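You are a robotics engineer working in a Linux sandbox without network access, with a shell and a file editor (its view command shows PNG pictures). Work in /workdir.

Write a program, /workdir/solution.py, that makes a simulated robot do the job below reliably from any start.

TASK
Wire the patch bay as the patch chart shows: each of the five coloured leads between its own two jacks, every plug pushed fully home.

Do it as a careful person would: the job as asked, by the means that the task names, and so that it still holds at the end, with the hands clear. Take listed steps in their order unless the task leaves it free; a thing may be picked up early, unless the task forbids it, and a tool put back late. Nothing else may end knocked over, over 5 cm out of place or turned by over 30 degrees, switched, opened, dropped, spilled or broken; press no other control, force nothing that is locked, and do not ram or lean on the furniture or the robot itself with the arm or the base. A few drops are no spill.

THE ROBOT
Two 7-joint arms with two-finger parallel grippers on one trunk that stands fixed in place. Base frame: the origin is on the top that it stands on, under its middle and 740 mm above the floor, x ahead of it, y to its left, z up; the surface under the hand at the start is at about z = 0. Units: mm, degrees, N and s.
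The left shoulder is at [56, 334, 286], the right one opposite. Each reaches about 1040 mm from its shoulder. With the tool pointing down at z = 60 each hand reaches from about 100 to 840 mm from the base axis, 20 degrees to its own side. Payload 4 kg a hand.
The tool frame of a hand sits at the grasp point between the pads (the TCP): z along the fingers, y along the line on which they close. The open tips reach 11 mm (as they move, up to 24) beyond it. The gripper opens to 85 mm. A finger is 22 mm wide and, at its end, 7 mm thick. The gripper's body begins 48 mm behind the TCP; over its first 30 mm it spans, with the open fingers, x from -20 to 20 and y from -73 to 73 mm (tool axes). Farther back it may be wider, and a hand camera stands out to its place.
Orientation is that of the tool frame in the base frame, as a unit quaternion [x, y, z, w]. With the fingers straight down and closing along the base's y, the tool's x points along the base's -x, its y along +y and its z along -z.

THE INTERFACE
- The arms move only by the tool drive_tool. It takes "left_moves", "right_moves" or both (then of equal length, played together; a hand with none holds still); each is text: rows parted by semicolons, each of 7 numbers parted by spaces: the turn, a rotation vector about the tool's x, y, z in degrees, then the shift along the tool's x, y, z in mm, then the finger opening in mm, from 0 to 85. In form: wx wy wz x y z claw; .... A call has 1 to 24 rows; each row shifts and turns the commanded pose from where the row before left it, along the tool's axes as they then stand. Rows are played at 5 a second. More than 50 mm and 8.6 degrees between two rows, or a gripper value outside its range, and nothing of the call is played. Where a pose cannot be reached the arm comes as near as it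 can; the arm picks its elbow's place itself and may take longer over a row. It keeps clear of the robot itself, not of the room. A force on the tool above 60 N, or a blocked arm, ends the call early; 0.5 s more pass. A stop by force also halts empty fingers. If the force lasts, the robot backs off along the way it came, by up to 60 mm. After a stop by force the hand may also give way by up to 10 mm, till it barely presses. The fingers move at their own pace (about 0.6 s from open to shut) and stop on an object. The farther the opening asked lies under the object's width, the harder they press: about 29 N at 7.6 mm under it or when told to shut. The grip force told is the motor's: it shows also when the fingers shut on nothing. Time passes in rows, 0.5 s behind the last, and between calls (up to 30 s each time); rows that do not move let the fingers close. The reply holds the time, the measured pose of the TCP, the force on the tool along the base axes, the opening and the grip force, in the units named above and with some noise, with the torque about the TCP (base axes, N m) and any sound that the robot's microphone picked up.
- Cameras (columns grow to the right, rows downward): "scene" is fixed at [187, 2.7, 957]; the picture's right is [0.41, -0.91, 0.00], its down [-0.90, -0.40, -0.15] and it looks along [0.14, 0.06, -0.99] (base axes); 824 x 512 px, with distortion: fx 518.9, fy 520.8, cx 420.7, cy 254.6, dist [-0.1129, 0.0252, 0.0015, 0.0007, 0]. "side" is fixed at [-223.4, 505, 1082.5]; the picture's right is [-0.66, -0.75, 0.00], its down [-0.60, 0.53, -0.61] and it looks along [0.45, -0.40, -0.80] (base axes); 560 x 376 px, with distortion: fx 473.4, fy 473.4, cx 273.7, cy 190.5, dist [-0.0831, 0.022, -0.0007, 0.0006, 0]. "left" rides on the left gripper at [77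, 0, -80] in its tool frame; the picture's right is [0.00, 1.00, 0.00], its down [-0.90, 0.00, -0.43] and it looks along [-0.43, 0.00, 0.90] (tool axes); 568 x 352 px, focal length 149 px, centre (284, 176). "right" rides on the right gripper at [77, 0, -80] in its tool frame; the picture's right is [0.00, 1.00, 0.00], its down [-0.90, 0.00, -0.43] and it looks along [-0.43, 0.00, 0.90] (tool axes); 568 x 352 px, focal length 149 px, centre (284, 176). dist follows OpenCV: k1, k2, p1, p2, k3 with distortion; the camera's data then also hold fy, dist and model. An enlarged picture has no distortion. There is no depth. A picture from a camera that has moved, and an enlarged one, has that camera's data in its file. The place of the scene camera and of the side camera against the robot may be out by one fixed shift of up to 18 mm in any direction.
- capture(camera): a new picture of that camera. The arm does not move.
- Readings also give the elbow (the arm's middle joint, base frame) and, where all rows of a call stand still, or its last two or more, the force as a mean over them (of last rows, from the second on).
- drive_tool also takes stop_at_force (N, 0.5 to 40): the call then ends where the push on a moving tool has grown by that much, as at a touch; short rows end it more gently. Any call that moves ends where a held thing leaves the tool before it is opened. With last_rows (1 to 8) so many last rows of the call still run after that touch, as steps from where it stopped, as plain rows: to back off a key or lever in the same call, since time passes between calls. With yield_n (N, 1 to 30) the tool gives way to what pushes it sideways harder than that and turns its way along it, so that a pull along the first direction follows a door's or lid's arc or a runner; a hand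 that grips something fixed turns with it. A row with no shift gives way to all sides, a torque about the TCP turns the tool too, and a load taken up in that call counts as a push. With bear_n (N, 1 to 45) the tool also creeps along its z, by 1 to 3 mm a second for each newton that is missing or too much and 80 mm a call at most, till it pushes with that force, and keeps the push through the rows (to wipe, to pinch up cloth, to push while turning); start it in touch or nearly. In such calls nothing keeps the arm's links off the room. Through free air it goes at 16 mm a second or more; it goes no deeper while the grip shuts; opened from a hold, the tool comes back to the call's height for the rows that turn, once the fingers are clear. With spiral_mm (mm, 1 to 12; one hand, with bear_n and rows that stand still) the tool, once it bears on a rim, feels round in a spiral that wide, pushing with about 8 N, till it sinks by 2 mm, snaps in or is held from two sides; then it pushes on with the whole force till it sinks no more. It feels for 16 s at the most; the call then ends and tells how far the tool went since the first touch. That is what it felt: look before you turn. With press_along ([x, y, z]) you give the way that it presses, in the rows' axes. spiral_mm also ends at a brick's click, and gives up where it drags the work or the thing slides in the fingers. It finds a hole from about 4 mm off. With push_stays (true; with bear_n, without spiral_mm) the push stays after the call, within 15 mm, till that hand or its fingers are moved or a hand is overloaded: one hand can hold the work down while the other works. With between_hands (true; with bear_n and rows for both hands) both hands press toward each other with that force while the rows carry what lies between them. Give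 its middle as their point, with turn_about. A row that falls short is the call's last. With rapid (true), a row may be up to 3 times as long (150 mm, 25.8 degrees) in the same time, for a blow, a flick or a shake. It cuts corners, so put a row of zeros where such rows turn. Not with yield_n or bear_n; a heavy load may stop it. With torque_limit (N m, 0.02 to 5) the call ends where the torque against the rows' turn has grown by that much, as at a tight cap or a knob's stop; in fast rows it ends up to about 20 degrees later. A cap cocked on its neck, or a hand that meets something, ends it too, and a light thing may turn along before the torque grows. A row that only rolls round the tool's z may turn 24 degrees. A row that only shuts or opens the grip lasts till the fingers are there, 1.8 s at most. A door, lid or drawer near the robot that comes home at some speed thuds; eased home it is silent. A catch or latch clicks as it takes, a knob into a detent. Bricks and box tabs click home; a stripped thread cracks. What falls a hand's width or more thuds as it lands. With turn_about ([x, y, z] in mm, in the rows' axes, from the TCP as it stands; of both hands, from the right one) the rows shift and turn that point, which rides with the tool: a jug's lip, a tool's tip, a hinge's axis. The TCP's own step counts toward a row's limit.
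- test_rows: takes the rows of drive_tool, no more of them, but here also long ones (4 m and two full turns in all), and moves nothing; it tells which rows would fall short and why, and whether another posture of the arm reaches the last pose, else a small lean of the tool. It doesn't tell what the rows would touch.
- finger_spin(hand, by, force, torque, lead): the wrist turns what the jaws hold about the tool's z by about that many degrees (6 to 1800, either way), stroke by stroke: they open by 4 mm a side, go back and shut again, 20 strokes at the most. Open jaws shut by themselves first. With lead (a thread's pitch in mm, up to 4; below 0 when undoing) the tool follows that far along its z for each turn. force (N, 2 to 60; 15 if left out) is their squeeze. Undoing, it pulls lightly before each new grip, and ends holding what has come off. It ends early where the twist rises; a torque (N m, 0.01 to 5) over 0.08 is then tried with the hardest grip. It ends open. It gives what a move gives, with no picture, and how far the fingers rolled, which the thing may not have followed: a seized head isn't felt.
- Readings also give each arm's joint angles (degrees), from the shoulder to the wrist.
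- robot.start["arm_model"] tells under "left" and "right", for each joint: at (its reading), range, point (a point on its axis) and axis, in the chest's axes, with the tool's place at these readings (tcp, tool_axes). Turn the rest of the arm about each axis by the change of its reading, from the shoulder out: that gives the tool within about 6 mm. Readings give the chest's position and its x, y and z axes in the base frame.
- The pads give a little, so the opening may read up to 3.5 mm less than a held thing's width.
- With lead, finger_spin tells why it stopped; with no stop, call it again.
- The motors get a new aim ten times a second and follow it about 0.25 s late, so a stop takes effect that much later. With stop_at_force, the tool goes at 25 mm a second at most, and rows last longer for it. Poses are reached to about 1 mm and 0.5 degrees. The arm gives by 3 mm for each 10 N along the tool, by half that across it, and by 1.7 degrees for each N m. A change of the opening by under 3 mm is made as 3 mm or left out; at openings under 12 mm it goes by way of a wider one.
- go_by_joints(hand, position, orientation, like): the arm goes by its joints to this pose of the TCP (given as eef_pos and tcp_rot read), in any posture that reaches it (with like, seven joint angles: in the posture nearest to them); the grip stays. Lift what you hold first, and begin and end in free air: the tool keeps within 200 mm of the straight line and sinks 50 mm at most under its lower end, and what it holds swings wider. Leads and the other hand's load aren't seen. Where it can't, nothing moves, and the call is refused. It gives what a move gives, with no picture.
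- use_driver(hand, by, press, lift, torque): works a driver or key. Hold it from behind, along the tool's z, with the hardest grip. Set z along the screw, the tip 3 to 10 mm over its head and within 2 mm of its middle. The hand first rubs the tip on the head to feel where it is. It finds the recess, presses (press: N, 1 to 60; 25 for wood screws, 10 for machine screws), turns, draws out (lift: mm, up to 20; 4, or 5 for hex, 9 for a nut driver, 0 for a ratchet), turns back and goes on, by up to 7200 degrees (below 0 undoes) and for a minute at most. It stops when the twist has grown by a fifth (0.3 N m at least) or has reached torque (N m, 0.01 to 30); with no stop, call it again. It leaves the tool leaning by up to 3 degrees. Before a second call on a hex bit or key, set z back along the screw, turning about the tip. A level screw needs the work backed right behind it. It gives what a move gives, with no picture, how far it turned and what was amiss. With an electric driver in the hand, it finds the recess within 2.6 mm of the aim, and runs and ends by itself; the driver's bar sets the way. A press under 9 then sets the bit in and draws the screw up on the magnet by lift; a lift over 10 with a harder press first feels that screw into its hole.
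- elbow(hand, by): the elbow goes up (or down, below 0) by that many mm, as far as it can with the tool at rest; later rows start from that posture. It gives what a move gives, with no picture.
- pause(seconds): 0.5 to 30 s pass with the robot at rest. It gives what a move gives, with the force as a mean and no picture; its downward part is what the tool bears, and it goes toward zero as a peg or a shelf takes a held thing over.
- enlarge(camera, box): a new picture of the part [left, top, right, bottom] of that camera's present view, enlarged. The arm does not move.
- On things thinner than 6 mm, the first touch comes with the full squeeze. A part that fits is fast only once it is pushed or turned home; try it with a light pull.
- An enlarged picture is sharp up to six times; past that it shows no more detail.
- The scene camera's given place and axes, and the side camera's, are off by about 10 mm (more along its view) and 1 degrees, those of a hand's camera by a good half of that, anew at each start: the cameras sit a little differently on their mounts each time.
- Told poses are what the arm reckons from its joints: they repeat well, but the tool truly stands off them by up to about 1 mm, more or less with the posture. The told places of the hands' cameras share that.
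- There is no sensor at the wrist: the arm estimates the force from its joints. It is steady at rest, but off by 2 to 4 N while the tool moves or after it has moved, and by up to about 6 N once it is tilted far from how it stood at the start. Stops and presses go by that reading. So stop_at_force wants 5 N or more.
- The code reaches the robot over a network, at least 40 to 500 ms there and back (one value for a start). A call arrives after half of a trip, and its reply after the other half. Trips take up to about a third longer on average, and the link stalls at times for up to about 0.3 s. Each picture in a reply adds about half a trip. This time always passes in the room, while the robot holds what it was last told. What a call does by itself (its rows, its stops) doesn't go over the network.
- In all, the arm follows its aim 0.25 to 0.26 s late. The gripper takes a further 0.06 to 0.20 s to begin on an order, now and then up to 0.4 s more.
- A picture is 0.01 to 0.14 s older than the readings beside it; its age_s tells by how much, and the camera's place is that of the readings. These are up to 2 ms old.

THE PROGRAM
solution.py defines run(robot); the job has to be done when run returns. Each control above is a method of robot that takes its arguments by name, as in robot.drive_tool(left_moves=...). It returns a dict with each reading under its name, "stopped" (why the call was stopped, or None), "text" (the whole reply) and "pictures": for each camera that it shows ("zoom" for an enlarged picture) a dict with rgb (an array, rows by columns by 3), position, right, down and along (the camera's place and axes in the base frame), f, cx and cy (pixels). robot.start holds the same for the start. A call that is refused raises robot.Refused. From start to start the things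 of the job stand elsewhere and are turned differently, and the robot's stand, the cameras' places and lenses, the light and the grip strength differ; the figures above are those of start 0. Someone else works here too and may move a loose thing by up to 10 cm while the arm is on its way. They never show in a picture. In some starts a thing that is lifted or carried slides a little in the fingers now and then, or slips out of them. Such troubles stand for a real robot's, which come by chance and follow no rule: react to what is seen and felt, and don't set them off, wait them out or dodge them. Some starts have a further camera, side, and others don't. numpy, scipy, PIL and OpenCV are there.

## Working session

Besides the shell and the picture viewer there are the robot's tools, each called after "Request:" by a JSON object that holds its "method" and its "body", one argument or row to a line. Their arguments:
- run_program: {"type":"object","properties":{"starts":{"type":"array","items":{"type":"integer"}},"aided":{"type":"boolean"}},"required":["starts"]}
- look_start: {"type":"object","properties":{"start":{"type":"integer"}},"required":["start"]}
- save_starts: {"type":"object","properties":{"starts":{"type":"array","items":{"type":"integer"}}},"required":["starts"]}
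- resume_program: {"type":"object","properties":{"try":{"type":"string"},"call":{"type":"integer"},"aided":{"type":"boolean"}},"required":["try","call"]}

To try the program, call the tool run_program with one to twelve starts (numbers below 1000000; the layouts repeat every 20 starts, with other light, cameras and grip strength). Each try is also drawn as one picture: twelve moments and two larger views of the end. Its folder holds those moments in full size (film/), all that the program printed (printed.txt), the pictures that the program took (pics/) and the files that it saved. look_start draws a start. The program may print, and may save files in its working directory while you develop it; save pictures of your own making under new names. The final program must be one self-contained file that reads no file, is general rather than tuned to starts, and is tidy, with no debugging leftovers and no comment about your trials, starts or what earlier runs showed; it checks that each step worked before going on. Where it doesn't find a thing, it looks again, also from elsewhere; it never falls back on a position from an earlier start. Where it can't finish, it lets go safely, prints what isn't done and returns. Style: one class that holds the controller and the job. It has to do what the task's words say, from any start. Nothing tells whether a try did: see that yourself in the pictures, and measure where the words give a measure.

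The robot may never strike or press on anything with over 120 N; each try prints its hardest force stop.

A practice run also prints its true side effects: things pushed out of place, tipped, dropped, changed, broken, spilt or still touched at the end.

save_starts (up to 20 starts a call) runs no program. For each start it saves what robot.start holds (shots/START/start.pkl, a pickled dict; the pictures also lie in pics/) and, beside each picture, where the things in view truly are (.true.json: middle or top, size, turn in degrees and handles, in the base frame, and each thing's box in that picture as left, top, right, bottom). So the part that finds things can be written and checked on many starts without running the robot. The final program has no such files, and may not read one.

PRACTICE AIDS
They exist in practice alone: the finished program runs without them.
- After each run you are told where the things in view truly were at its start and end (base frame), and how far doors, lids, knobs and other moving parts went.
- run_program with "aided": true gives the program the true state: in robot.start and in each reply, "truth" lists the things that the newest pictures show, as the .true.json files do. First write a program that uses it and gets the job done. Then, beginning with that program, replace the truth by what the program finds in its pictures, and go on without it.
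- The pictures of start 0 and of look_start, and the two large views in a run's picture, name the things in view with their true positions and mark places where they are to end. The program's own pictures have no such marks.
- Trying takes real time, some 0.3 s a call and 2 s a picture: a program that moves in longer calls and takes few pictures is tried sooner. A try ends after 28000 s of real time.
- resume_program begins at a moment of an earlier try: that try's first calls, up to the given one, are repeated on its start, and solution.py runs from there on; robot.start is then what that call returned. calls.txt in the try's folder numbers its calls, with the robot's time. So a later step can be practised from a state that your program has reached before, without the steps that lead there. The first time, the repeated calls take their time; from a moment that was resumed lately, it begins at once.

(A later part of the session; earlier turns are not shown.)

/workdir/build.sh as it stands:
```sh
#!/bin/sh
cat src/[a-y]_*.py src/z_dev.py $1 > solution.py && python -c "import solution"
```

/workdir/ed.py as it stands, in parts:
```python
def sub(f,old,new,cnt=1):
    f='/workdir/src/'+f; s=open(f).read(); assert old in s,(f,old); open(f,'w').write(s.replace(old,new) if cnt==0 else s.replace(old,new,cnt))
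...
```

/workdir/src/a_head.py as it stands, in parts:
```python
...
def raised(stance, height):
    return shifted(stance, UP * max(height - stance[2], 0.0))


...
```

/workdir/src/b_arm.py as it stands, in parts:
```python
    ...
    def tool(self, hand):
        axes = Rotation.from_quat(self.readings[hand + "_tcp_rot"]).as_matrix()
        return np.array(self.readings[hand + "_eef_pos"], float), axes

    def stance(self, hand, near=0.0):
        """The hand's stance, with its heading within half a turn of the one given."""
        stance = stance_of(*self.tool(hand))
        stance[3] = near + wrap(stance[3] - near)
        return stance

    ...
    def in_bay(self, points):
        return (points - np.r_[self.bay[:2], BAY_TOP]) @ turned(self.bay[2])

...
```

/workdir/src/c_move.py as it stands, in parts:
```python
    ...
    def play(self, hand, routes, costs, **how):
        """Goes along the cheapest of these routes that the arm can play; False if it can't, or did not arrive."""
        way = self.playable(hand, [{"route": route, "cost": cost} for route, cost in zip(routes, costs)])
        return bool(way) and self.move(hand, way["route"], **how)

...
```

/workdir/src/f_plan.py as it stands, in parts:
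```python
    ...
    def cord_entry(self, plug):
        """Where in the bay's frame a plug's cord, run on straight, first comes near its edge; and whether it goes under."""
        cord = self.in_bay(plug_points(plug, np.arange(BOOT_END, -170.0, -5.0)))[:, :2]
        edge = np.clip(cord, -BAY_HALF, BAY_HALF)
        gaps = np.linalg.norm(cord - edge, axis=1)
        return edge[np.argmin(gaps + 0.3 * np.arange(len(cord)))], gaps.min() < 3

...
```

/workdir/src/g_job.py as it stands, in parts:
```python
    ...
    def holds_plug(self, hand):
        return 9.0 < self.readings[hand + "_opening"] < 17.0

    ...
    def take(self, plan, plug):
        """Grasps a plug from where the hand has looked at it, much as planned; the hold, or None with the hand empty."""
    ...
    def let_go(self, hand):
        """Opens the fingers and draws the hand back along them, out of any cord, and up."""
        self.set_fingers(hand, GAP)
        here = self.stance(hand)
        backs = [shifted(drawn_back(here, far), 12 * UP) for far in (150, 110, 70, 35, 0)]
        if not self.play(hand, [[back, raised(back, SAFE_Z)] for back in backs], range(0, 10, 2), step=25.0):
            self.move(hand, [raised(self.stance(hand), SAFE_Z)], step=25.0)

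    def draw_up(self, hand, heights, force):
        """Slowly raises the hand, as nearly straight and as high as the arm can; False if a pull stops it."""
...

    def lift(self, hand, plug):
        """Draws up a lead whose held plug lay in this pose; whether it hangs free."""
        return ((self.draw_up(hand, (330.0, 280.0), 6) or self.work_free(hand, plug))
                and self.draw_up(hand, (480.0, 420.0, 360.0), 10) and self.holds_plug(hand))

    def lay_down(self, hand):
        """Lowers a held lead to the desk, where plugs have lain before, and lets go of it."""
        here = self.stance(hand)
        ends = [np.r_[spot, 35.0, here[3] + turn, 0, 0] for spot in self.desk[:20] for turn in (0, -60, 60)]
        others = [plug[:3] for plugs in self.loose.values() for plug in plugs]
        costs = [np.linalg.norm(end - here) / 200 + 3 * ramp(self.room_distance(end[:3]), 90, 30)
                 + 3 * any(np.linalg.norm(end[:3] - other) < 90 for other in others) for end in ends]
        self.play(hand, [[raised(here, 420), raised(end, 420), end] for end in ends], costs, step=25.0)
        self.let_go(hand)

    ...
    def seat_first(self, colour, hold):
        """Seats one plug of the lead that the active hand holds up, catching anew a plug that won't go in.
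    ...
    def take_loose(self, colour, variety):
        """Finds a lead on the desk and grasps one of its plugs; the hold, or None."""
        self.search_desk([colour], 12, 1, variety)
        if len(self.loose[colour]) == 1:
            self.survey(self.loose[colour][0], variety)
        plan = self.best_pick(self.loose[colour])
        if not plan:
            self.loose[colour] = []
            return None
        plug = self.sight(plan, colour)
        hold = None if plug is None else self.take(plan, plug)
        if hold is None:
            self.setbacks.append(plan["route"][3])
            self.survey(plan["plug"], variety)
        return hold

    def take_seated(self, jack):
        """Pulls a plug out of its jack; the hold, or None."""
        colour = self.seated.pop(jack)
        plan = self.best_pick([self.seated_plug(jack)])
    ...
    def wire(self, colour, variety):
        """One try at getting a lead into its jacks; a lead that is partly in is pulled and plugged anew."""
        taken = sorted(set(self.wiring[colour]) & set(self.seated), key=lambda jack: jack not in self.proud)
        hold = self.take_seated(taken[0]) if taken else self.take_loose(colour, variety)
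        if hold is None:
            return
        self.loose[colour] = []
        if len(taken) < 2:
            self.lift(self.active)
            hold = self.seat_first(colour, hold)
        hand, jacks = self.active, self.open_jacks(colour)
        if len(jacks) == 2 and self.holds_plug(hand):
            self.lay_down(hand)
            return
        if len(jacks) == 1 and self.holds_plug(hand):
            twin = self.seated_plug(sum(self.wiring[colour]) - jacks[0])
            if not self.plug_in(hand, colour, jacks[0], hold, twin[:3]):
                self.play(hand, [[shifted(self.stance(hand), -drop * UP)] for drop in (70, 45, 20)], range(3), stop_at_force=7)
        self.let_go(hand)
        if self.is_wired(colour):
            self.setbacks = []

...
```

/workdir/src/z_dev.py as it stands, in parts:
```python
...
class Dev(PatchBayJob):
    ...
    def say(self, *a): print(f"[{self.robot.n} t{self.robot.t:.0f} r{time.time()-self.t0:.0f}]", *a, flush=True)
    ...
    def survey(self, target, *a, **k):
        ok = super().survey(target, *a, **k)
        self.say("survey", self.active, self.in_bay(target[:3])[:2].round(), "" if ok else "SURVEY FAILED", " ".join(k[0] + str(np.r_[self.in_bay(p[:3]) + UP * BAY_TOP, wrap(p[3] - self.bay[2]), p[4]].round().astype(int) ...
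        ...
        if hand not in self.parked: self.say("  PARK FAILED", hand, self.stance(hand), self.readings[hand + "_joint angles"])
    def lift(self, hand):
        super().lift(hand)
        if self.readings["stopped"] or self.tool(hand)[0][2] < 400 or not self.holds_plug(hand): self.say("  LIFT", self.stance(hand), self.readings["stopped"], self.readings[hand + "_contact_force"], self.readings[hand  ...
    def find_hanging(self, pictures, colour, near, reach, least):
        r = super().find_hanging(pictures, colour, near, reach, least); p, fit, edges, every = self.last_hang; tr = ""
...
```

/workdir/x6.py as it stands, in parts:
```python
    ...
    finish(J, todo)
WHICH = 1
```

```bash
cd /workdir && sed -n 1,100p src/b_arm.py
```

```text
    # ------------------------------------------------------------ arm model

    @staticmethod
    def arm_model(told, chest, axes):
        spins = unit(np.array(told["axis"]) @ axes)
        return {"at": np.radians(told["at"]), "range": np.radians(told["range"]),
                "points": chest + np.array(told["point"]) @ axes, "spins": spins,
                "skews": np.array([np.cross(np.eye(3), spin) for spin in spins]),
                "tcp": chest + np.array(told["tcp"]) @ axes,
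                "axes": Rotation.from_matrix((np.array(told["tool_axes"]) @ axes).T).as_matrix()}

    def forward(self, hand, joints):
        """Tool place and axes, joint places and joint axes for a batch of postures."""
        model = self.models[hand]
        turn, shift = np.tile(np.eye(3), (len(joints), 1, 1)), np.zeros((len(joints), 3))
        points, spins = [], []
        for angle, point, spin, skew in zip((joints - model["at"]).T, model["points"], model["spins"], model["skews"]):
            points.append(turn @ point + shift)
            spins.append(turn @ spin)
            angle = angle[:, None, None]
            turn = turn @ (np.eye(3) + np.sin(angle) * skew + (1 - np.cos(angle)) * (skew @ skew))
            shift = points[-1] - turn @ point
        return turn @ model["tcp"] + shift, turn @ model["axes"], np.stack(points, 1), np.stack(spins, 1)

    def step_toward(self, hand, joints, stances):
        """One least-squares step of a batch of postures, as the arm takes it, and how far off they were."""
        place, axes, points, spins = self.forward(hand, joints)
        twist = Rotation.from_matrix(axes_of(stances) @ axes.transpose(0, 2, 1)).as_rotvec()
        error = np.hstack([(stances[:, :3] - place) / 1000, twist])
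        motion = np.concatenate([np.cross(spins, place[:, None] - points) / 1000, spins], 2)
        low, high = self.models[hand]["range"].T
        free = np.ones(joints.shape)
        for _ in range(2):
            weighted = motion * free[..., None]
            system = motion.transpose(0, 2, 1) @ weighted + 1e-4 * np.eye(6)
            change = np.clip((weighted @ np.linalg.solve(system, error[..., None]))[..., 0], -0.5, 0.5)
            free[(joints + change < low) | (joints + change > high)] = 1e-4
        return np.clip(joints + change, low, high), np.linalg.norm(error * [1000, 1000, 1000, 200, 200, 200], axis=1)

    def posture(self, hand):
        return np.radians(self.readings[hand + "_joint angles"])

    def tool(self, hand):
        axes = Rotation.from_quat(self.readings[hand + "_tcp_rot"]).as_matrix()
        return np.array(self.readings[hand + "_eef_pos"], float), axes

    def stance(self, hand, near=0.0):
        """The hand's stance, with its heading within half a turn of the one given."""
        stance = stance_of(*self.tool(hand))
        stance[3] = near + wrap(stance[3] - near)
        return stance

    # ------------------------------------------------------------ clearances

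    def on_bay(self, points):
        return np.r_[self.bay[:2], BAY_TOP] + points @ turned(self.bay[2]).T

    def in_bay(self, points):
        return (points - np.r_[self.bay[:2], BAY_TOP]) @ turned(self.bay[2])

    def room_distance(self, points):
        """How far points are from the bay, its plugs, the chart and the wall behind the chart."""
        local = self.in_bay(points)
        out = np.concatenate([np.abs(local[..., :2]) - BAY_HALF, local[..., 2:]], -1)
        distance = np.linalg.norm(np.maximum(out, 0), axis=-1) + np.minimum(out.max(-1), 0)
        over = np.maximum(local[..., 2] - (BARREL_HALF - BOOT_END), 0) ** 2
        for jack in self.seated:
            aside = (local[..., 0] - JACKS[jack, 0]) ** 2 + (local[..., 1] - JACKS[jack, 1]) ** 2
            distance = np.minimum(distance, np.sqrt(aside + over) - BARREL_RADIUS)
        return np.minimum(distance, self.chart_distance(points) + 3 - 11 * ramp(points[..., 2], 60, 160))

    def chart_distance(self, points):
        """How far points are from the chart and from the wall behind it."""
        x, y, z = np.moveaxis((points - np.r_[self.chart[:2], 0]) @ turned(self.chart[2]), -1, 0)
        ahead = z * np.sin(CHART_LEAN) - y * np.cos(CHART_LEAN)
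        chart = np.maximum(np.maximum(np.abs(x) - CHART_HALF_WIDTH, z - CHART_TOP), ahead)
        wall = WALL_BEHIND - WALL_ASKEW * np.maximum(np.abs(x) - CHART_HALF_WIDTH, 0) - y
        return np.minimum(chart, wall)

    def body_distance(self, hand, points):
        """How far points are from the mast, the arms' feet and the other arm, unless that is yet to be parked."""
        other = other_than(hand)
        rods = [([-100, 0, 80], [45, 0, 80], 42), ([0, 0, 0], [0, 0, 60], 48), ([0, 0, 100], [-200, 0, 950], 30)]
        for model in self.models.values():
            rods.append((model["points"][1] * [1, 1, 0], model["points"][1], 55))
        if other != self.active:
            tool, _, joints, _ = self.forward(other, self.posture(other)[None])
            chain = [*joints[0, [1, 3, 5]], tool[0]]
            rods += [(a, b, 75) for a, b in zip(chain, chain[1:])]
        return np.min([to_segment(points, np.array(a, float), np.array(b, float)) - r for a, b, r in rods], 0)

    def hand_clearance(self, hand, places, axes):
        """The least room round the hand in each pose, or slack of its lead; the fingers' ends may touch the desk."""
        points = places[..., None, :] + HAND_BALLS[:, :3] @ np.swapaxes(axes, -1, -2)
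        distance = self.room_distance(points)
        rest = points[..., FINGER_BALLS:, :]
        distance[..., FINGER_BALLS:] = np.min(
            [distance[..., FINGER_BALLS:], rest[..., 2], self.body_distance(hand, rest)], 0)
        room = (distance - HAND_BALLS[:, 3]).min(-1)
        if self.anchor is None or not self.holds_plug(hand):
```

```bash
cd /workdir && cat src/e_plugs.py; cat t_plan.py
```

```text
    # ------------------------------------------------------------ the plugs

    @staticmethod
    def tint_map(picture, colour):
        """For each pixel, how much it has a lead's colour and how dark it is."""
        red, blue, light = log_hue(cv2.GaussianBlur(picture["rgb"], (0, 0), 0.7), picture["cast"])
        usual = np.percentile(light, 60)
        hue = np.array(HUES[colour])
        if colour == "white":
            tint = ramp(np.hypot(red - hue[0], blue - hue[1]), 0.24, 0.1) * ramp(light, usual - 0.45, usual - 0.1)
        else:
            along = (red * hue[0] + blue * hue[1]) / np.hypot(*hue)
            tint = ramp(along / np.hypot(*hue), 0.4, 0.68) * ramp(along / (np.hypot(red, blue) + 1e-6), 0.8, 0.92)
        return np.dstack([tint, ramp(light, usual - 0.25, usual - 0.8)]).astype(np.float32)

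    @staticmethod
    def plug_score(picture, tints, plugs):
        """How well each of a batch of plug poses fits a picture: about 1 for a true one, 0 for none."""
        middle, axis = plugs[:, :3], pin_way(plugs)
        sight = unit(middle - picture["position"])
        across = unit(np.cross(axis, sight) + 1e-9)
        away, lengthwise = np.cross(across, axis), np.cross(sight, across)
        facing = np.sign(np.sum(axis * sight, 1))[:, None]
        frame = np.stack([axis, across, -facing * away, lengthwise], 1)

        def side(sign, margins):
            return [(t, sign * (BARREL_RADIUS + m), 0, 0) for t in (-15, -9, -3, 3, 9, 15) for m in margins]

        def ends(margins):
            return [(t * BARREL_HALF, s * 5.0, t * 4.9, t * m) for t in (-1, 1) for s in (-1, 1) for m in margins]

        def mean_at(spots):
            return sample(picture, tints, middle[:, None] + np.array(spots, float) @ frame).mean(1)

        inner, outer = (-0.6, -2.0, -5.0), (0.6, 2.0, 4.5)
        inside, beyond = mean_at(side(-1, inner) + side(1, inner) + 2 * ends(inner)), mean_at(ends(outer))
        beside = np.sort([mean_at(side(sign, outer))[:, 0] for sign in (-1, 1)], 0)     # its twin may lie on one side
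        boot, pin = (mean_at([(t * end, 0, 0, 0) for t in (21, 23, 25)]) for end in (-1, 1))
        return inside[:, 0] - 0.5 * beyond[:, 0] - [0.4, 0.1] @ beside + 0.2 * (boot[:, 1] - pin[:, 1])

    @staticmethod
    def edge_map(picture, blur):
        """For each pixel, the products of the colour gradients, taken against the light round it: xx, xy and yy."""
        light = np.square(picture["rgb"].astype(np.float32) + 8)
        image, gain = cv2.GaussianBlur(light, (0, 0), blur), cv2.GaussianBlur(light, (0, 0), blur + 3) ** -0.75
        gx, gy = (cv2.Scharr(image, -1, *order) * gain * (blur / 128) for order in ((1, 0), (0, 1)))
        return np.dstack([(gx * gx).sum(2), (gx * gy).sum(2), (gy * gy).sum(2)])

    @staticmethod
    def edge_score(picture, edges, plugs):
        """How strong the edges are along the outline of each of a batch of plug poses."""
        middle, axis = plugs[:, None, :3], pin_way(plugs)[:, None]
        t, aside, off, weights, slope = OUTLINE.T
        centres = middle + t[:, None] * axis
        sight = unit(centres - picture["position"])
        across = unit(np.cross(axis, sight) + 1e-9)
        away = np.cross(across, axis)
        side = np.where(OUTLINE_KIND == 1, -np.sign(t * np.sum(axis * sight, -1)), -1.0)
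        points = centres + aside[:, None] * across + (side * off)[..., None] * away
        tangents = np.where(OUTLINE_KIND[:, None] == 0, axis + slope[:, None] * across, unit(
            off[:, None] * across - (side * aside)[..., None] * away))
        x, y = np.moveaxis(unit(project(picture, points + tangents) - project(picture, points) + 1e-9), -1, 0)
        xx, xy, yy = np.moveaxis(sample(picture, edges, points, cv2.INTER_CUBIC), -1, 0)
        normal = np.sqrt(np.maximum(y * y * xx - 2 * x * y * xy + x * x * yy, 0))
        along = np.sqrt(np.maximum(x * x * xx + 2 * x * y * xy + y * y * yy, 0))
        return np.log1p(np.maximum(normal - 0.7 * along, 0) / 0.25) @ weights / weights.sum()

    def floor_under(self, points):
        return BAY_TOP * np.all(np.abs(self.in_bay(points)[..., :2]) < BAY_HALF, -1)

    def barrel_rays(self, picture, tints):
        """Rays from the camera to the blobs of a colour that are as thick as a barrel."""
        barrel = picture["f"] * 2 * BARREL_RADIUS / picture["position"][2]
        blobs = cv2.GaussianBlur(tints[..., 0], (0, 0), barrel / 2.2) - cv2.GaussianBlur(tints[..., 0], (0, 0), 2 * barrel)
        size = int(1.5 * barrel) | 1
        rows, cols = np.nonzero((blobs == cv2.dilate(blobs, np.ones((size, size)))) & (blobs > 0.27))
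        best = np.argsort(-blobs[rows, cols])[:12]
        rays = ray_of(picture, np.column_stack([cols[best], rows[best]]))
        return rays[rays[:, 2] < -0.2]

    def plug_scorer(self, pictures, colour):
        """A function that scores plug poses in these pictures: by colour, or by blurred or sharp edges too."""
        tints = [self.tint_map(picture, colour) for picture in pictures]
        for picture in pictures:
            if "edges" not in picture:
                picture["edges"] = [self.edge_map(picture, blur) for blur in (2.2, 1.0)]

        def score(plugs, sharpness=None):
            fits = [self.plug_score(picture, tint, plugs) for picture, tint in zip(pictures, tints)]
            fit = (np.mean(fits, 0) + np.min(fits, 0)) / 2
            if sharpness is None:
                return fit
            edges = [self.edge_score(picture, picture["edges"][sharpness], plugs) for picture in pictures]
            return np.mean(edges, 0) + (1.0, 0.4)[sharpness] * fit

        return score, tints

    def find_plugs(self, pictures, colour):
        """The plugs of a colour that a pair of pictures shows, each with its score, the plainest first."""
        fit_of, tints = self.plug_scorer(pictures, colour)

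        def score(plugs, sharpness=None):
            ends = plug_points(plugs, (-BARREL_HALF, BARREL_HALF, PIN_TIP - 3))
            sunk = np.maximum([4.0, 4.0, 0.0] + self.floor_under(ends) * [1, 1, 0] - ends[..., 2], 0).max(1)
            return fit_of(plugs, sharpness) - 0.02 * sunk

        def polish(start):
            rough, _ = self.search(lambda plugs: score(plugs, 0), start, [1.5, 1.5, 2.5, 4, 9], rounds=6, count=100)
            return self.search(lambda plugs: score(plugs, 1), rough, [0.5, 0.5, 1, 1, 3], rounds=9, count=100)

        def rough_fit(origin, ray):
            """The best fit on or right beside a ray that is none of the plugs known so far."""
            trials = np.column_stack([origin + np.outer((heights - origin[2]) / ray[2], ray), headings, rises])
            flat = trials[(heights == heights[0]) & (rises == 0)]
            trials = np.vstack([trials, *(flat + [x, y, 0, 0, 0] for x, y, _ in grid((12, 12), 4).reshape(-1, 3))])
            for plug in known:
                trials = trials[np.linalg.norm(np.cross(trials[:, :3] - origin, unit(plug[:3] - origin)), axis=1) > 11]
            scores = score(trials) - 0.001 * np.abs(trials[:, 4]) if len(trials) else np.zeros(1)
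            best = (None, 0.0)
            for _ in range(4):
                if scores.max() > 0.35 and best[1] < 0.8:
                    start = trials[np.argmax(scores)]
                    best = max(best, self.search(score, start, [3, 3, 3, 8, 10], rounds=6, count=80), key=lambda pair: pair[1])
                    scores[np.abs(wrap(trials[:, 3] - start[3])) < 45] = 0.0
            return best

        def is_new(plug):
            return self.room_distance(plug[:3]) > -2 and all(
                to_segment(plug_points(plug, (-8, 0, 8)), *plug_points(other, (-45, BARREL_HALF))).min() > 10 for other in known)

        heights, headings, rises = (x.ravel() for x in np.meshgrid(
            np.r_[7.0, 14:130:8], np.arange(0, 360, 20.0), [0, -30, 30, -60, -85]))
        known = [self.seated_plug(jack) for jack in self.seated]
        found = []
        for picture, tint in zip(pictures, tints):
            for ray in self.barrel_rays(picture, tint):
                for _ in range(2):
                    plug, fit = rough_fit(picture["position"], ray)
                    if fit < 0.6 or not is_new(plug):
                        break
                    tilts = (0, -25, -50, -75) if plug[2] > 18 else (0,)
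                    plug, edges = max((polish(np.r_[plug[:3], plug[3] + turn, tilt]) for turn in (0, 180) for tilt in tilts),
                                      key=lambda pair: pair[1])
                    if is_new(plug):
                        known.append(plug)
                        found.append((plug, fit_of(plug[None])[0], edges))
        return sorted(found, key=lambda each: -each[1])

    @staticmethod
    def spot_map(picture, image, place, radius):
        """For each pixel of an image, how much it stands out as part of a spot of about this radius at a place."""
        size = radius * picture["f"] / ((place - picture["position"]) @ picture["along"])
        disc = cv2.getStructuringElement(cv2.MORPH_ELLIPSE, (int(4 * size) | 1,) * 2)
        return cv2.morphologyEx(cv2.GaussianBlur(image, (0, 0), size / 2.5), cv2.MORPH_TOPHAT, disc)

    def find_hanging(self, pictures, colour, near, reach, least):
        """The plug that a pair of pictures shows hanging pin down within reach of a place; or None.

        It is sought round the spots that both pictures show as dark as its boot or of its barrel's colour.
        """
        fit_of, tints = self.plug_scorer(pictures, colour)
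        boots = [self.spot_map(picture, -log_grey(picture), near, 3.8) for picture in pictures]
        barrels = [self.spot_map(picture, tint[..., 0], near, BARREL_RADIUS + 2) for picture, tint in zip(pictures, tints)]

        def in_both(images, points):
            return np.min([sample(picture, image, points) for picture, image in zip(pictures, images)], 0)

        def posed(trials):
            """Plug poses for places and tilts toward x and y."""
            return np.column_stack([trials[:, :3], heading_of(trials[:, 3:]), np.hypot(*trials[:, 3:].T) - 90])

        def score(trials, sharpness):
            dark = in_both(boots, plug_points(posed(trials), [BOOT_MIDDLE]))[:, 0]
            return fit_of(posed(trials), sharpness) + 0.3 * ramp(dark, 0.1, 0.6) - ramp(np.hypot(*trials[:, 3:].T), 45, 75)

        def polish(start):
            rough, _ = self.search(lambda trials: score(trials, 0), start, [2, 2, 3, 5, 5], rounds=6, count=100)
            return self.search(lambda trials: score(trials, 1), rough, [0.7, 0.7, 0.7, 2, 2], rounds=9, count=100)

        tilted = np.pad(grid((49, 49), 7).reshape(-1, 3)[:, :2], ((0, 0), (3, 0)))
        space = near + grid((reach, reach), 3).reshape(-1, 1, 3) + np.outer(np.arange(-0.7 * reach, reach, 3), UP)
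        starts = []
        for images, along, count in ((boots, BOOT_MIDDLE, 50), (barrels, 0.0, 30)):
            spots, marks = (space - along * UP).reshape(-1, 3), in_both(images, space - along * UP).ravel()
            for _ in range(count):
                spots, marks = spots[marks > 0.15], marks[marks > 0.15]
                if len(spots):
                    spot = spots[np.argmax(marks)]
                    trials = np.column_stack([spot - along * pin_way(posed(tilted)), tilted[:, 3:]])
                    scores = score(trials, 0)
                    starts.append((trials[np.argmax(scores)], scores.max()))
                    marks[np.linalg.norm(spots - spot, axis=1) < 7] = 0.0
        found = [polish(start) for start, _ in sorted(starts, key=lambda pair: -pair[1])[:6]]
        best, plainness = max(found, key=lambda pair: pair[1], default=(np.r_[near, 0, 0], 0.0))
        self.last_hang = (posed(best[None])[0], fit_of(posed(best[None]))[0], plainness, sorted(e for _, e in found))
        return posed(best[None])[0] if plainness > least else None

    def seated_plug(self, jack):
        return np.r_[self.on_bay(JACKS[jack]) + UP * (BARREL_HALF + self.proud.get(jack, 0.0)), 0.0, -90.0]

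    def open_jacks(self, colour):
        return [jack for jack in self.wiring[colour] if jack not in self.seated]

    def loose_plugs(self, pictures, colour):
        """The plugs of a colour that show plainly in a pair of pictures and are not seated."""
        plugs = [plug for plug, fit, edges in self.find_plugs(pictures, colour) if fit > 0.68 and fit + edges > 2.03]
        return [self.settled(plug, pictures) for plug in plugs[:len(self.open_jacks(colour))]]

    def settled(self, plug, pictures):
        """A plug that seems near the surface under it, moved along the line of sight to rest on that surface."""
        ends = plug_points(plug, (-BARREL_HALF, BARREL_HALF, PIN_TIP - 2))
        thickness = np.array([BARREL_RADIUS, BARREL_RADIUS, 0]) * np.cos(np.radians(plug[4])) + [0, 0, 2.5]
        gap = np.min(ends[:, 2] - thickness - self.floor_under(ends))
        sight = plug[:3] - np.mean([picture["position"] for picture in pictures], 0)
        if abs(gap) > np.linalg.norm(sight) / 70:
            return plug
        return np.r_[plug[:3] - gap * sight / min(sight[2], -0.5 * np.linalg.norm(sight)), plug[3:]]

    def take_pair(self, hand, route, target, radius):
        """Pictures of a target from each of two stances, or None if the hand doesn't get there."""
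        pictures = []
        for stance in route:
            if not self.move(hand, [stance]):
                return None
            pictures.append(self.photograph(hand, target, radius))
        return pictures

    def note_plugs(self, pictures, colours):
        """Brings what is known of the loose plugs of these colours up to date from a pair of pictures."""
        def in_view(plug):
            pixels = np.array([project(picture, plug[:3]) / picture["rgb"].shape[1::-1] for picture in pictures])
            return np.all((pixels > 0.08) & (pixels < 0.92))

        for colour in colours:
            seen = self.loose_plugs(pictures, colour)
            unseen = [old for old in self.loose[colour]
                      if not in_view(old) and all(np.linalg.norm(old[:3] - new[:3]) > 15 for new in seen)]
            self.loose[colour] = (seen + unseen)[:len(self.open_jacks(colour))]
            self.desk += [plug[:2] for plug in seen if plug[2] < 10]

    def survey(self, spot, variety=0.0):
        """Looks down on a spot of the desk and notes the bay and the loose plugs; False if no hand can."""
        target = np.r_[spot[:2], 0.0]
        for hand in (self.active, other_than(self.active)):
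            options = [dict(view, cost=view["cost"] + variety * self.random.random())
                       for view in self.views_of(hand, target, 360.0, sweep=90.0)]
            if hand != self.active:
                if not self.choose(hand, options):
                    break
                self.take_turn(hand)
            plan = self.choose(hand, options)
            pictures = plan and self.begin(plan) and self.take_pair(hand, plan["route"], target, 190.0)
            if pictures:
                if not self.track_bay(pictures[1], least=0.33):
                    self.look_for_bay(hand)
                self.note_plugs(pictures, [colour for colour in self.wiring if self.open_jacks(colour)])
                return True
        return False

    def search_desk(self, colours, count, enough, variety=0.0):
        """Surveys so many spots at most, until enough of the loose plugs of each of these colours are known."""
        spots = self.on_bay(np.array([[x, y, -BAY_TOP] for x, y in (
            (225, -40), (-225, -40), (40, 130), (0, -150), (0, 0), (-190, 110), (230, 110), (-180, -170), (180, -170),
            (380, -30), (-380, -30), (0, -280))], float))
        for spot in spots[:count]:
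            if all(len(self.loose[colour]) >= enough for colour in colours):
                return
            self.survey(spot, variety=variety)

    def rise_of(self, views, jack):
        """How far a jack's plug stands proud in these views of the bay, and how plainly it shows at all."""
        rises = np.arange(-3.0, PIN_LENGTH - 1)
        fits = [self.plug_score(picture, self.tint_map(picture, self.seated[jack]),
                                np.array([[*places[jack] + (BARREL_HALF + rise) * UP, 0.0, -90.0] for rise in rises]))
                for picture, places in views]
        fit = np.cbrt(np.mean(np.maximum(fits, 0) ** 3, 0))
        return rises[np.argmax(fit + 0.04 * (rises == 0))], fit.max()

    def measure_hold(self, hand, hold):
        """How the plug sits in the fingers now, if it was last known to sit in this hold; None if it doesn't show."""
        place, axes = self.tool(hand)
        picture = self.photograph(hand, place + np.array([held_point(hold, t) for t in (-26, 46)]) @ axes.T, 16.0)
        edges = [self.edge_map(picture, blur) for blur in (2.2, 1.0)]
        contact = held_point(hold, -AHEAD)

        def score(holds, sharpness):
            ways = hold_way(holds)
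            way = ways @ axes.T
            plugs = np.column_stack([place + holds[:, :3] @ axes.T, heading_of(way), np.degrees(np.arcsin(way[:, 2]))])
            moved = held_point(holds, -AHEAD) - contact
            along = np.sum(moved * ways, 1)
            changes = np.column_stack([np.linalg.norm((moved - along[:, None] * ways)[:, ::2], axis=1) / 0.8, along / 2.5,
                                       moved[:, 1] / 1.0, (holds[:, 3:] - hold[3:]) / 2.0])
            return self.edge_score(picture, edges[sharpness], plugs) - 0.025 * np.log1p(changes ** 2 / 3).sum(1)

        def moved_by(turn, slide):
            start = hold + [0, 0, 0, turn, 0]
            start[:3] = contact + (AHEAD + slide) * hold_way(start)
            return start

        def polish(start):
            return self.search(lambda holds: score(holds, 1), start, [0.7, 0.3, 0.7, 2, 0.7], rounds=10, count=120)

        starts = [moved_by(turn, slide) for turn in (-26, -13, 0, 13, 26, 40) for slide in (-6, -2, 2, 7, 12)]
        rough = [self.search(lambda holds: score(holds, 0), start, [1.5, 0.6, 1.5, 4, 1.5], rounds=4, count=64) for start in starts]
        rough.sort(key=lambda pair: -pair[1])
        found, fit = max((polish(start) for start, _ in rough[:6]), key=lambda pair: pair[1])
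        sight = unit(found[:3] - CAMERA_AT)
        found, fit = max([(found, fit)] + [polish(found + np.r_[deeper * sight, turn, 0])
                                           for deeper, turn in ((-6, 0), (-3, 0), (3, 0), (6, 0), (-2, -5), (2, 5))],
                         key=lambda pair: pair[1])
        self.last_hold = (found, 0, fit)
        return found if fit > 1.08 or (fit > 0.8 and np.linalg.norm((found - hold) / [6, 3, 6, 14, 6]) < 1) else None

from dev import *
from t_col import plugs
B=pickle.load(open('bays.pkl','rb'))
def setup(i):
    J=job(i); J.bay=B[i]; J.chart,_=J.find_chart(list(J.robot.start['pictures'].values())); J.mounts={h:np.zeros(6) for h in HANDS}
    J.wiring={'green': [3, 8], 'blue': [2, 7], 'red': [0, 10], 'white': [1, 11], 'yellow': [5, 6]}
    for k,c,a in plugs(i): J.loose[k].append(np.r_[c[:2],7,heading_of(a),0]); J.desk.append(c[:2])
    return J
def fake(J):
    """Moves the model arms in place of the robot."""
    J.readings=dict(J.readings,stopped=None); J.log=[]; J.swings=0
    def put(hand,q):
        p,a,_,_=J.forward(hand,q[None]); J.readings[hand+'_joint angles']=np.degrees(q); J.readings[hand+'_eef_pos']=p[0]; J.readings[hand+'_tcp_rot']=Rotation.from_matrix(a[0]).as_quat()
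    def move(hand,stances,step=45.0,turn=7.5,**g):
        q=J.posture(hand)[None]
        for s in in_rows([J.stance(hand,stances[0][3]),*stances]):
            for _ in range(4): q,e=J.step_toward(hand,q,s[None])
        put(hand,q[0])
        if e[0]>3: J.log.append('MISS%.0f'%e[0])
        return e[0]<3
    def ask(control,**k):
        if control=='go_by_joints': put(k['hand'],np.radians(k['like'])); J.swings+=1
        return J.readings
    def fingers(hand,o): J.openings[hand]=o; J.readings[hand+'_opening']=max(o,14)
    J.move,J.ask,J.set_fingers=move,ask,fingers
    park=J.park
    def park2(h):
        park(h)
        if h not in J.parked: J.log.append('PARKFAIL')
    J.park=park2
if __name__=='__main__':
  for i in map(int,sys.argv[1:]):
    J=setup(i); rng=np.random.default_rng(i); fake(J); print('start',i,flush=True)
    for h in HANDS: J.take_turn(h)
    rel=lambda s:'%.0f'%wrap(s[3]-J.bay[2])
    if 'ORD' in os.environ: order=[{c[0]:c for c in HUES}[x] for x in os.environ['ORD']]
    else:
        t0=time.time(); order=J.wiring_order(); print('  order',' '.join('%s%.1f'%(c[0],J.last_costs[c,frozenset(order[:k])]**(2/3)) for k,c in enumerate(order)),'%.0fs'%(time.time()-t0))
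    for k in order:
        t0=time.time(); line=f'  {k:7s}'
        try:
            pl=J.best_pick(J.loose[k]); h=J.active; o=other_than(h); hold=pl['grasp']['hold']
            line+=f"{h[0]} c{pl['cost']:.1f} a{hold[3]:.0f} r{pl['grasp']['roll']:.0f} h{rel(pl['route'][3])}"
            J.begin(pl); J.move(h,pl['route'][:4]); J.set_fingers(h,0); J.loose[k]=[]; J.lift(h,pl["plug"]); line+=f" lift{J.tool(h)[0][2]:.0f}"
            def catch(o,k,sh,options):
                J.active=o; ca=J.choose(o,options)
                J.log.append(f"| show first {sh['first'][0]} j{sh['ways'][sh['first']]['jack']} c{sh['cost']:.1f} {rel(sh['route'][0])}/{rel(sh['stance'])} z{sh['spot'][2]:.0f} s{sh['route'][0][5]:.0f}"+' sw'*(sh['swing'] is not None))
                if not ca: J.log.append('NOCATCH'); return None
                J.begin(ca); J.move(o,ca['route'][:2]); w=J.playable(o,J.catch_ways(np.r_[sh['spot']+rng.uniform(-1,1,3)*[25,45,12]+[0,0,12],rng.uniform(0,360),-90+rng.choice([4,4,32])],sh['stance']))
                if not w: J.log.append('NOWAY'); return None
                J.log.append(f"| catch c{ca['cost']:.1f} {rel(ca['route'][3])}>{rel(w['route'][3])} a{w['hold'][3]:.0f}"); J.move(o,w['route']); J.set_fingers(o,0); return w['hold']
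            def plug_in(h,k,j,hold,anchor):
                J.anchor=anchor; n=J.swings; r=J.stand_over(h,j,hold) if firm(hold) else None; J.anchor=None; J.log.append('RESWING'*(J.swings>n))
                if not r: J.log.append('| NOIN'); return False
                J.log.append(f"| in{j} {rel(r[2])}"); J.move(h,r); J.seated[j]=k; return True
            J.catch,J.plug_in=catch,plug_in
            hold=J.seat_first(k,hold); (j,)=J.open_jacks(k); assert plug_in(J.active,k,j,hold,J.seated_plug(sum(J.wiring[k])-j)[:3]); J.let_go(J.active); J.log.append('SETB%d'%len(J.setbacks)*bool(J.setbacks)); J.setbacks=[]
        except (TypeError,ValueError,AssertionError) as e:
            line+=' FAILED '+repr(e)[:20]; pickle.dump(dict({a:getattr(J,a) for a in 'readings openings parked active seated setbacks loose'.split()},hold=locals().get('hold')),open(f'/tmp/fail_{i}_{k}.pkl','wb')); J.loose[k]=[]; J.seated.update({j:k for j in J.wiring[k]})
            for h in HANDS: J.let_go(h); J.take_turn(h)
        print(line,' '.join(J.log),'%.0fs'%(time.time()-t0),flush=True); J.log.clear()
```

```bash
cd /workdir && cat ed.py && cat > /tmp/e1.py <<'EOF'
from ed import *
sub('g_job.py','''        """Finds a lead on the desk and grasps one of its plugs; the hold, or None."""''','''        """Finds a lead on the desk and lifts it by one of its plugs; the hold, or None."""''')
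sub('g_job.py','''        hold = None if plug is None else self.take(plan, plug)
        if hold is None:
            self.setbacks.append(plan["route"][3])
            self.survey(plan["plug"], variety)
        return hold
''','''        hold = None if plug is None else self.take(plan, plug)
        if hold is not None and self.lift(self.active, plug):
            return hold
        if hold is not None:
            self.put_back(self.active, plan["route"][3])
        self.setbacks.append(plan["route"][3])
        self.survey(plan["plug"], variety)
        return None
''')
sub('g_job.py','''    def lay_down(self, hand):''','''    def put_back(self, hand, grasp):
        """Lowers a lead that won't come up to where it was grasped, and lets go of it."""
        if self.holds_plug(hand):
            ends = [raised(grasp, height) for height in (grasp[2] + 10, 80, 120)]
            self.play(hand, [[raised(end, 150), end] for end in ends], range(0, 6, 2), stop_at_force=10)
        self.let_go(hand)

    def lay_down(self, hand):''')
sub('g_job.py','''            self.lift(self.active)
            hold = self.seat_first(colour, hold)''','''            self.draw_up(self.active, (480.0, 420.0, 360.0), 10)
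            hold = self.seat_first(colour, hold)''')
sub('g_job.py','''        return ((self.draw_up(hand, (330.0, 280.0), 6) or self.work_free(hand, plug))
                and self.draw_up(hand, (480.0, 420.0, 360.0), 10) and self.holds_plug(hand))''','''        return ((self.draw_up(hand, (330.0, 280.0), 6) or self.work_free(hand, plug))
                and self.draw_up(hand, (480.0, 420.0, 360.0), 10) and self.holds_plug(hand))''')
sub('g_job.py','''        if len(taken) < 2:
            self.draw_up(self.active, (480.0, 420.0, 360.0), 10)
            hold''','''        if len(taken) == 1:
            self.draw_up(self.active, (480.0, 420.0, 360.0), 10)
        if len(taken) < 2:
            hold''')
sub('z_dev.py','''    def lift(self, hand):
        super().lift(hand)
        if self.readings["stopped"] or self.tool(hand)[0][2] < 400 or not self.holds_plug(hand): self.say("  LIFT", self.stance(hand), self.readings["stopped"], self.readings[hand + "_contact_force"], self.readings[hand + "_opening"])
''','''    def lift(self, hand, plug):
        r = super().lift(hand, plug)
        if not r or self.tool(hand)[0][2] < 400: self.say("  LIFT", r, self.stance(hand), self.readings["stopped"], self.readings[hand + "_contact_force"], self.readings[hand + "_opening"])
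        return r
    def work_free(self, hand, plug):
        n = self.robot.n; r = super().work_free(hand, plug); self.say("  WORK FREE", r, self.cord_entry(plug), "calls", self.robot.n - n, self.in_bay(self.tool(hand)[0])); return r
''')
EOF
PYTHONPATH=. python /tmp/e1.py && sed -i 's/^WHICH = 1/WHICH = -1/' x6.py && ./build.sh x6.py && cat t_free.py | head -30
```

```text
def sub(f,old,new,cnt=1):
    f='/workdir/src/'+f; s=open(f).read(); assert old in s,(f,old); open(f,'w').write(s.replace(old,new) if cnt==0 else s.replace(old,new,cnt))
def between(f,a,b,new):
    f='/workdir/src/'+f; s=open(f).read(); i=s.index(a); j=s.index(b,i) if b else len(s); open(f,'w').write(s[:i]+new+s[j:])
from t_plan import *
for i,k in [(0,'yellow'),(6,'yellow'),(8,'yellow'),(10,'yellow'),(13,'yellow'),(16,'yellow'),(17,'yellow'),(6,'white'),(8,'white'),(17,'white'),(6,'green'),(17,'green')]:
    J=setup(i); fake(J)
    for h in HANDS: J.take_turn(h)
    pl=J.best_pick(J.loose[k]); h=J.active
    J.begin(pl); J.move(h,pl['route'][:4]); J.set_fingers(h,0)
    print(i,k,h,'cost %.1f'%pl['cost'],J.in_bay(pl['plug'][:3])[:2].round(),[(e.round().tolist(),bool(u)) for e,u in map(J.cord_entry,J.loose[k])],end=' ')
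    J.move(h,[shifted(J.stance(h),30*UP)])
    mv=J.move
    def m(hand,st,**g):
        r=mv(hand,st,**g); s=J.stance(hand); print('|',*(J.in_bay(s[:3])+53*UP).round().astype(int),'h%.0f s%.0f'%(wrap(s[3]-J.bay[2]),s[5]),end=' '); return r
    J.move=m; J.work_free(h,pl['plug']); J.draw_up(h,(480.0,420.0,360.0),10); print(flush=True)
```

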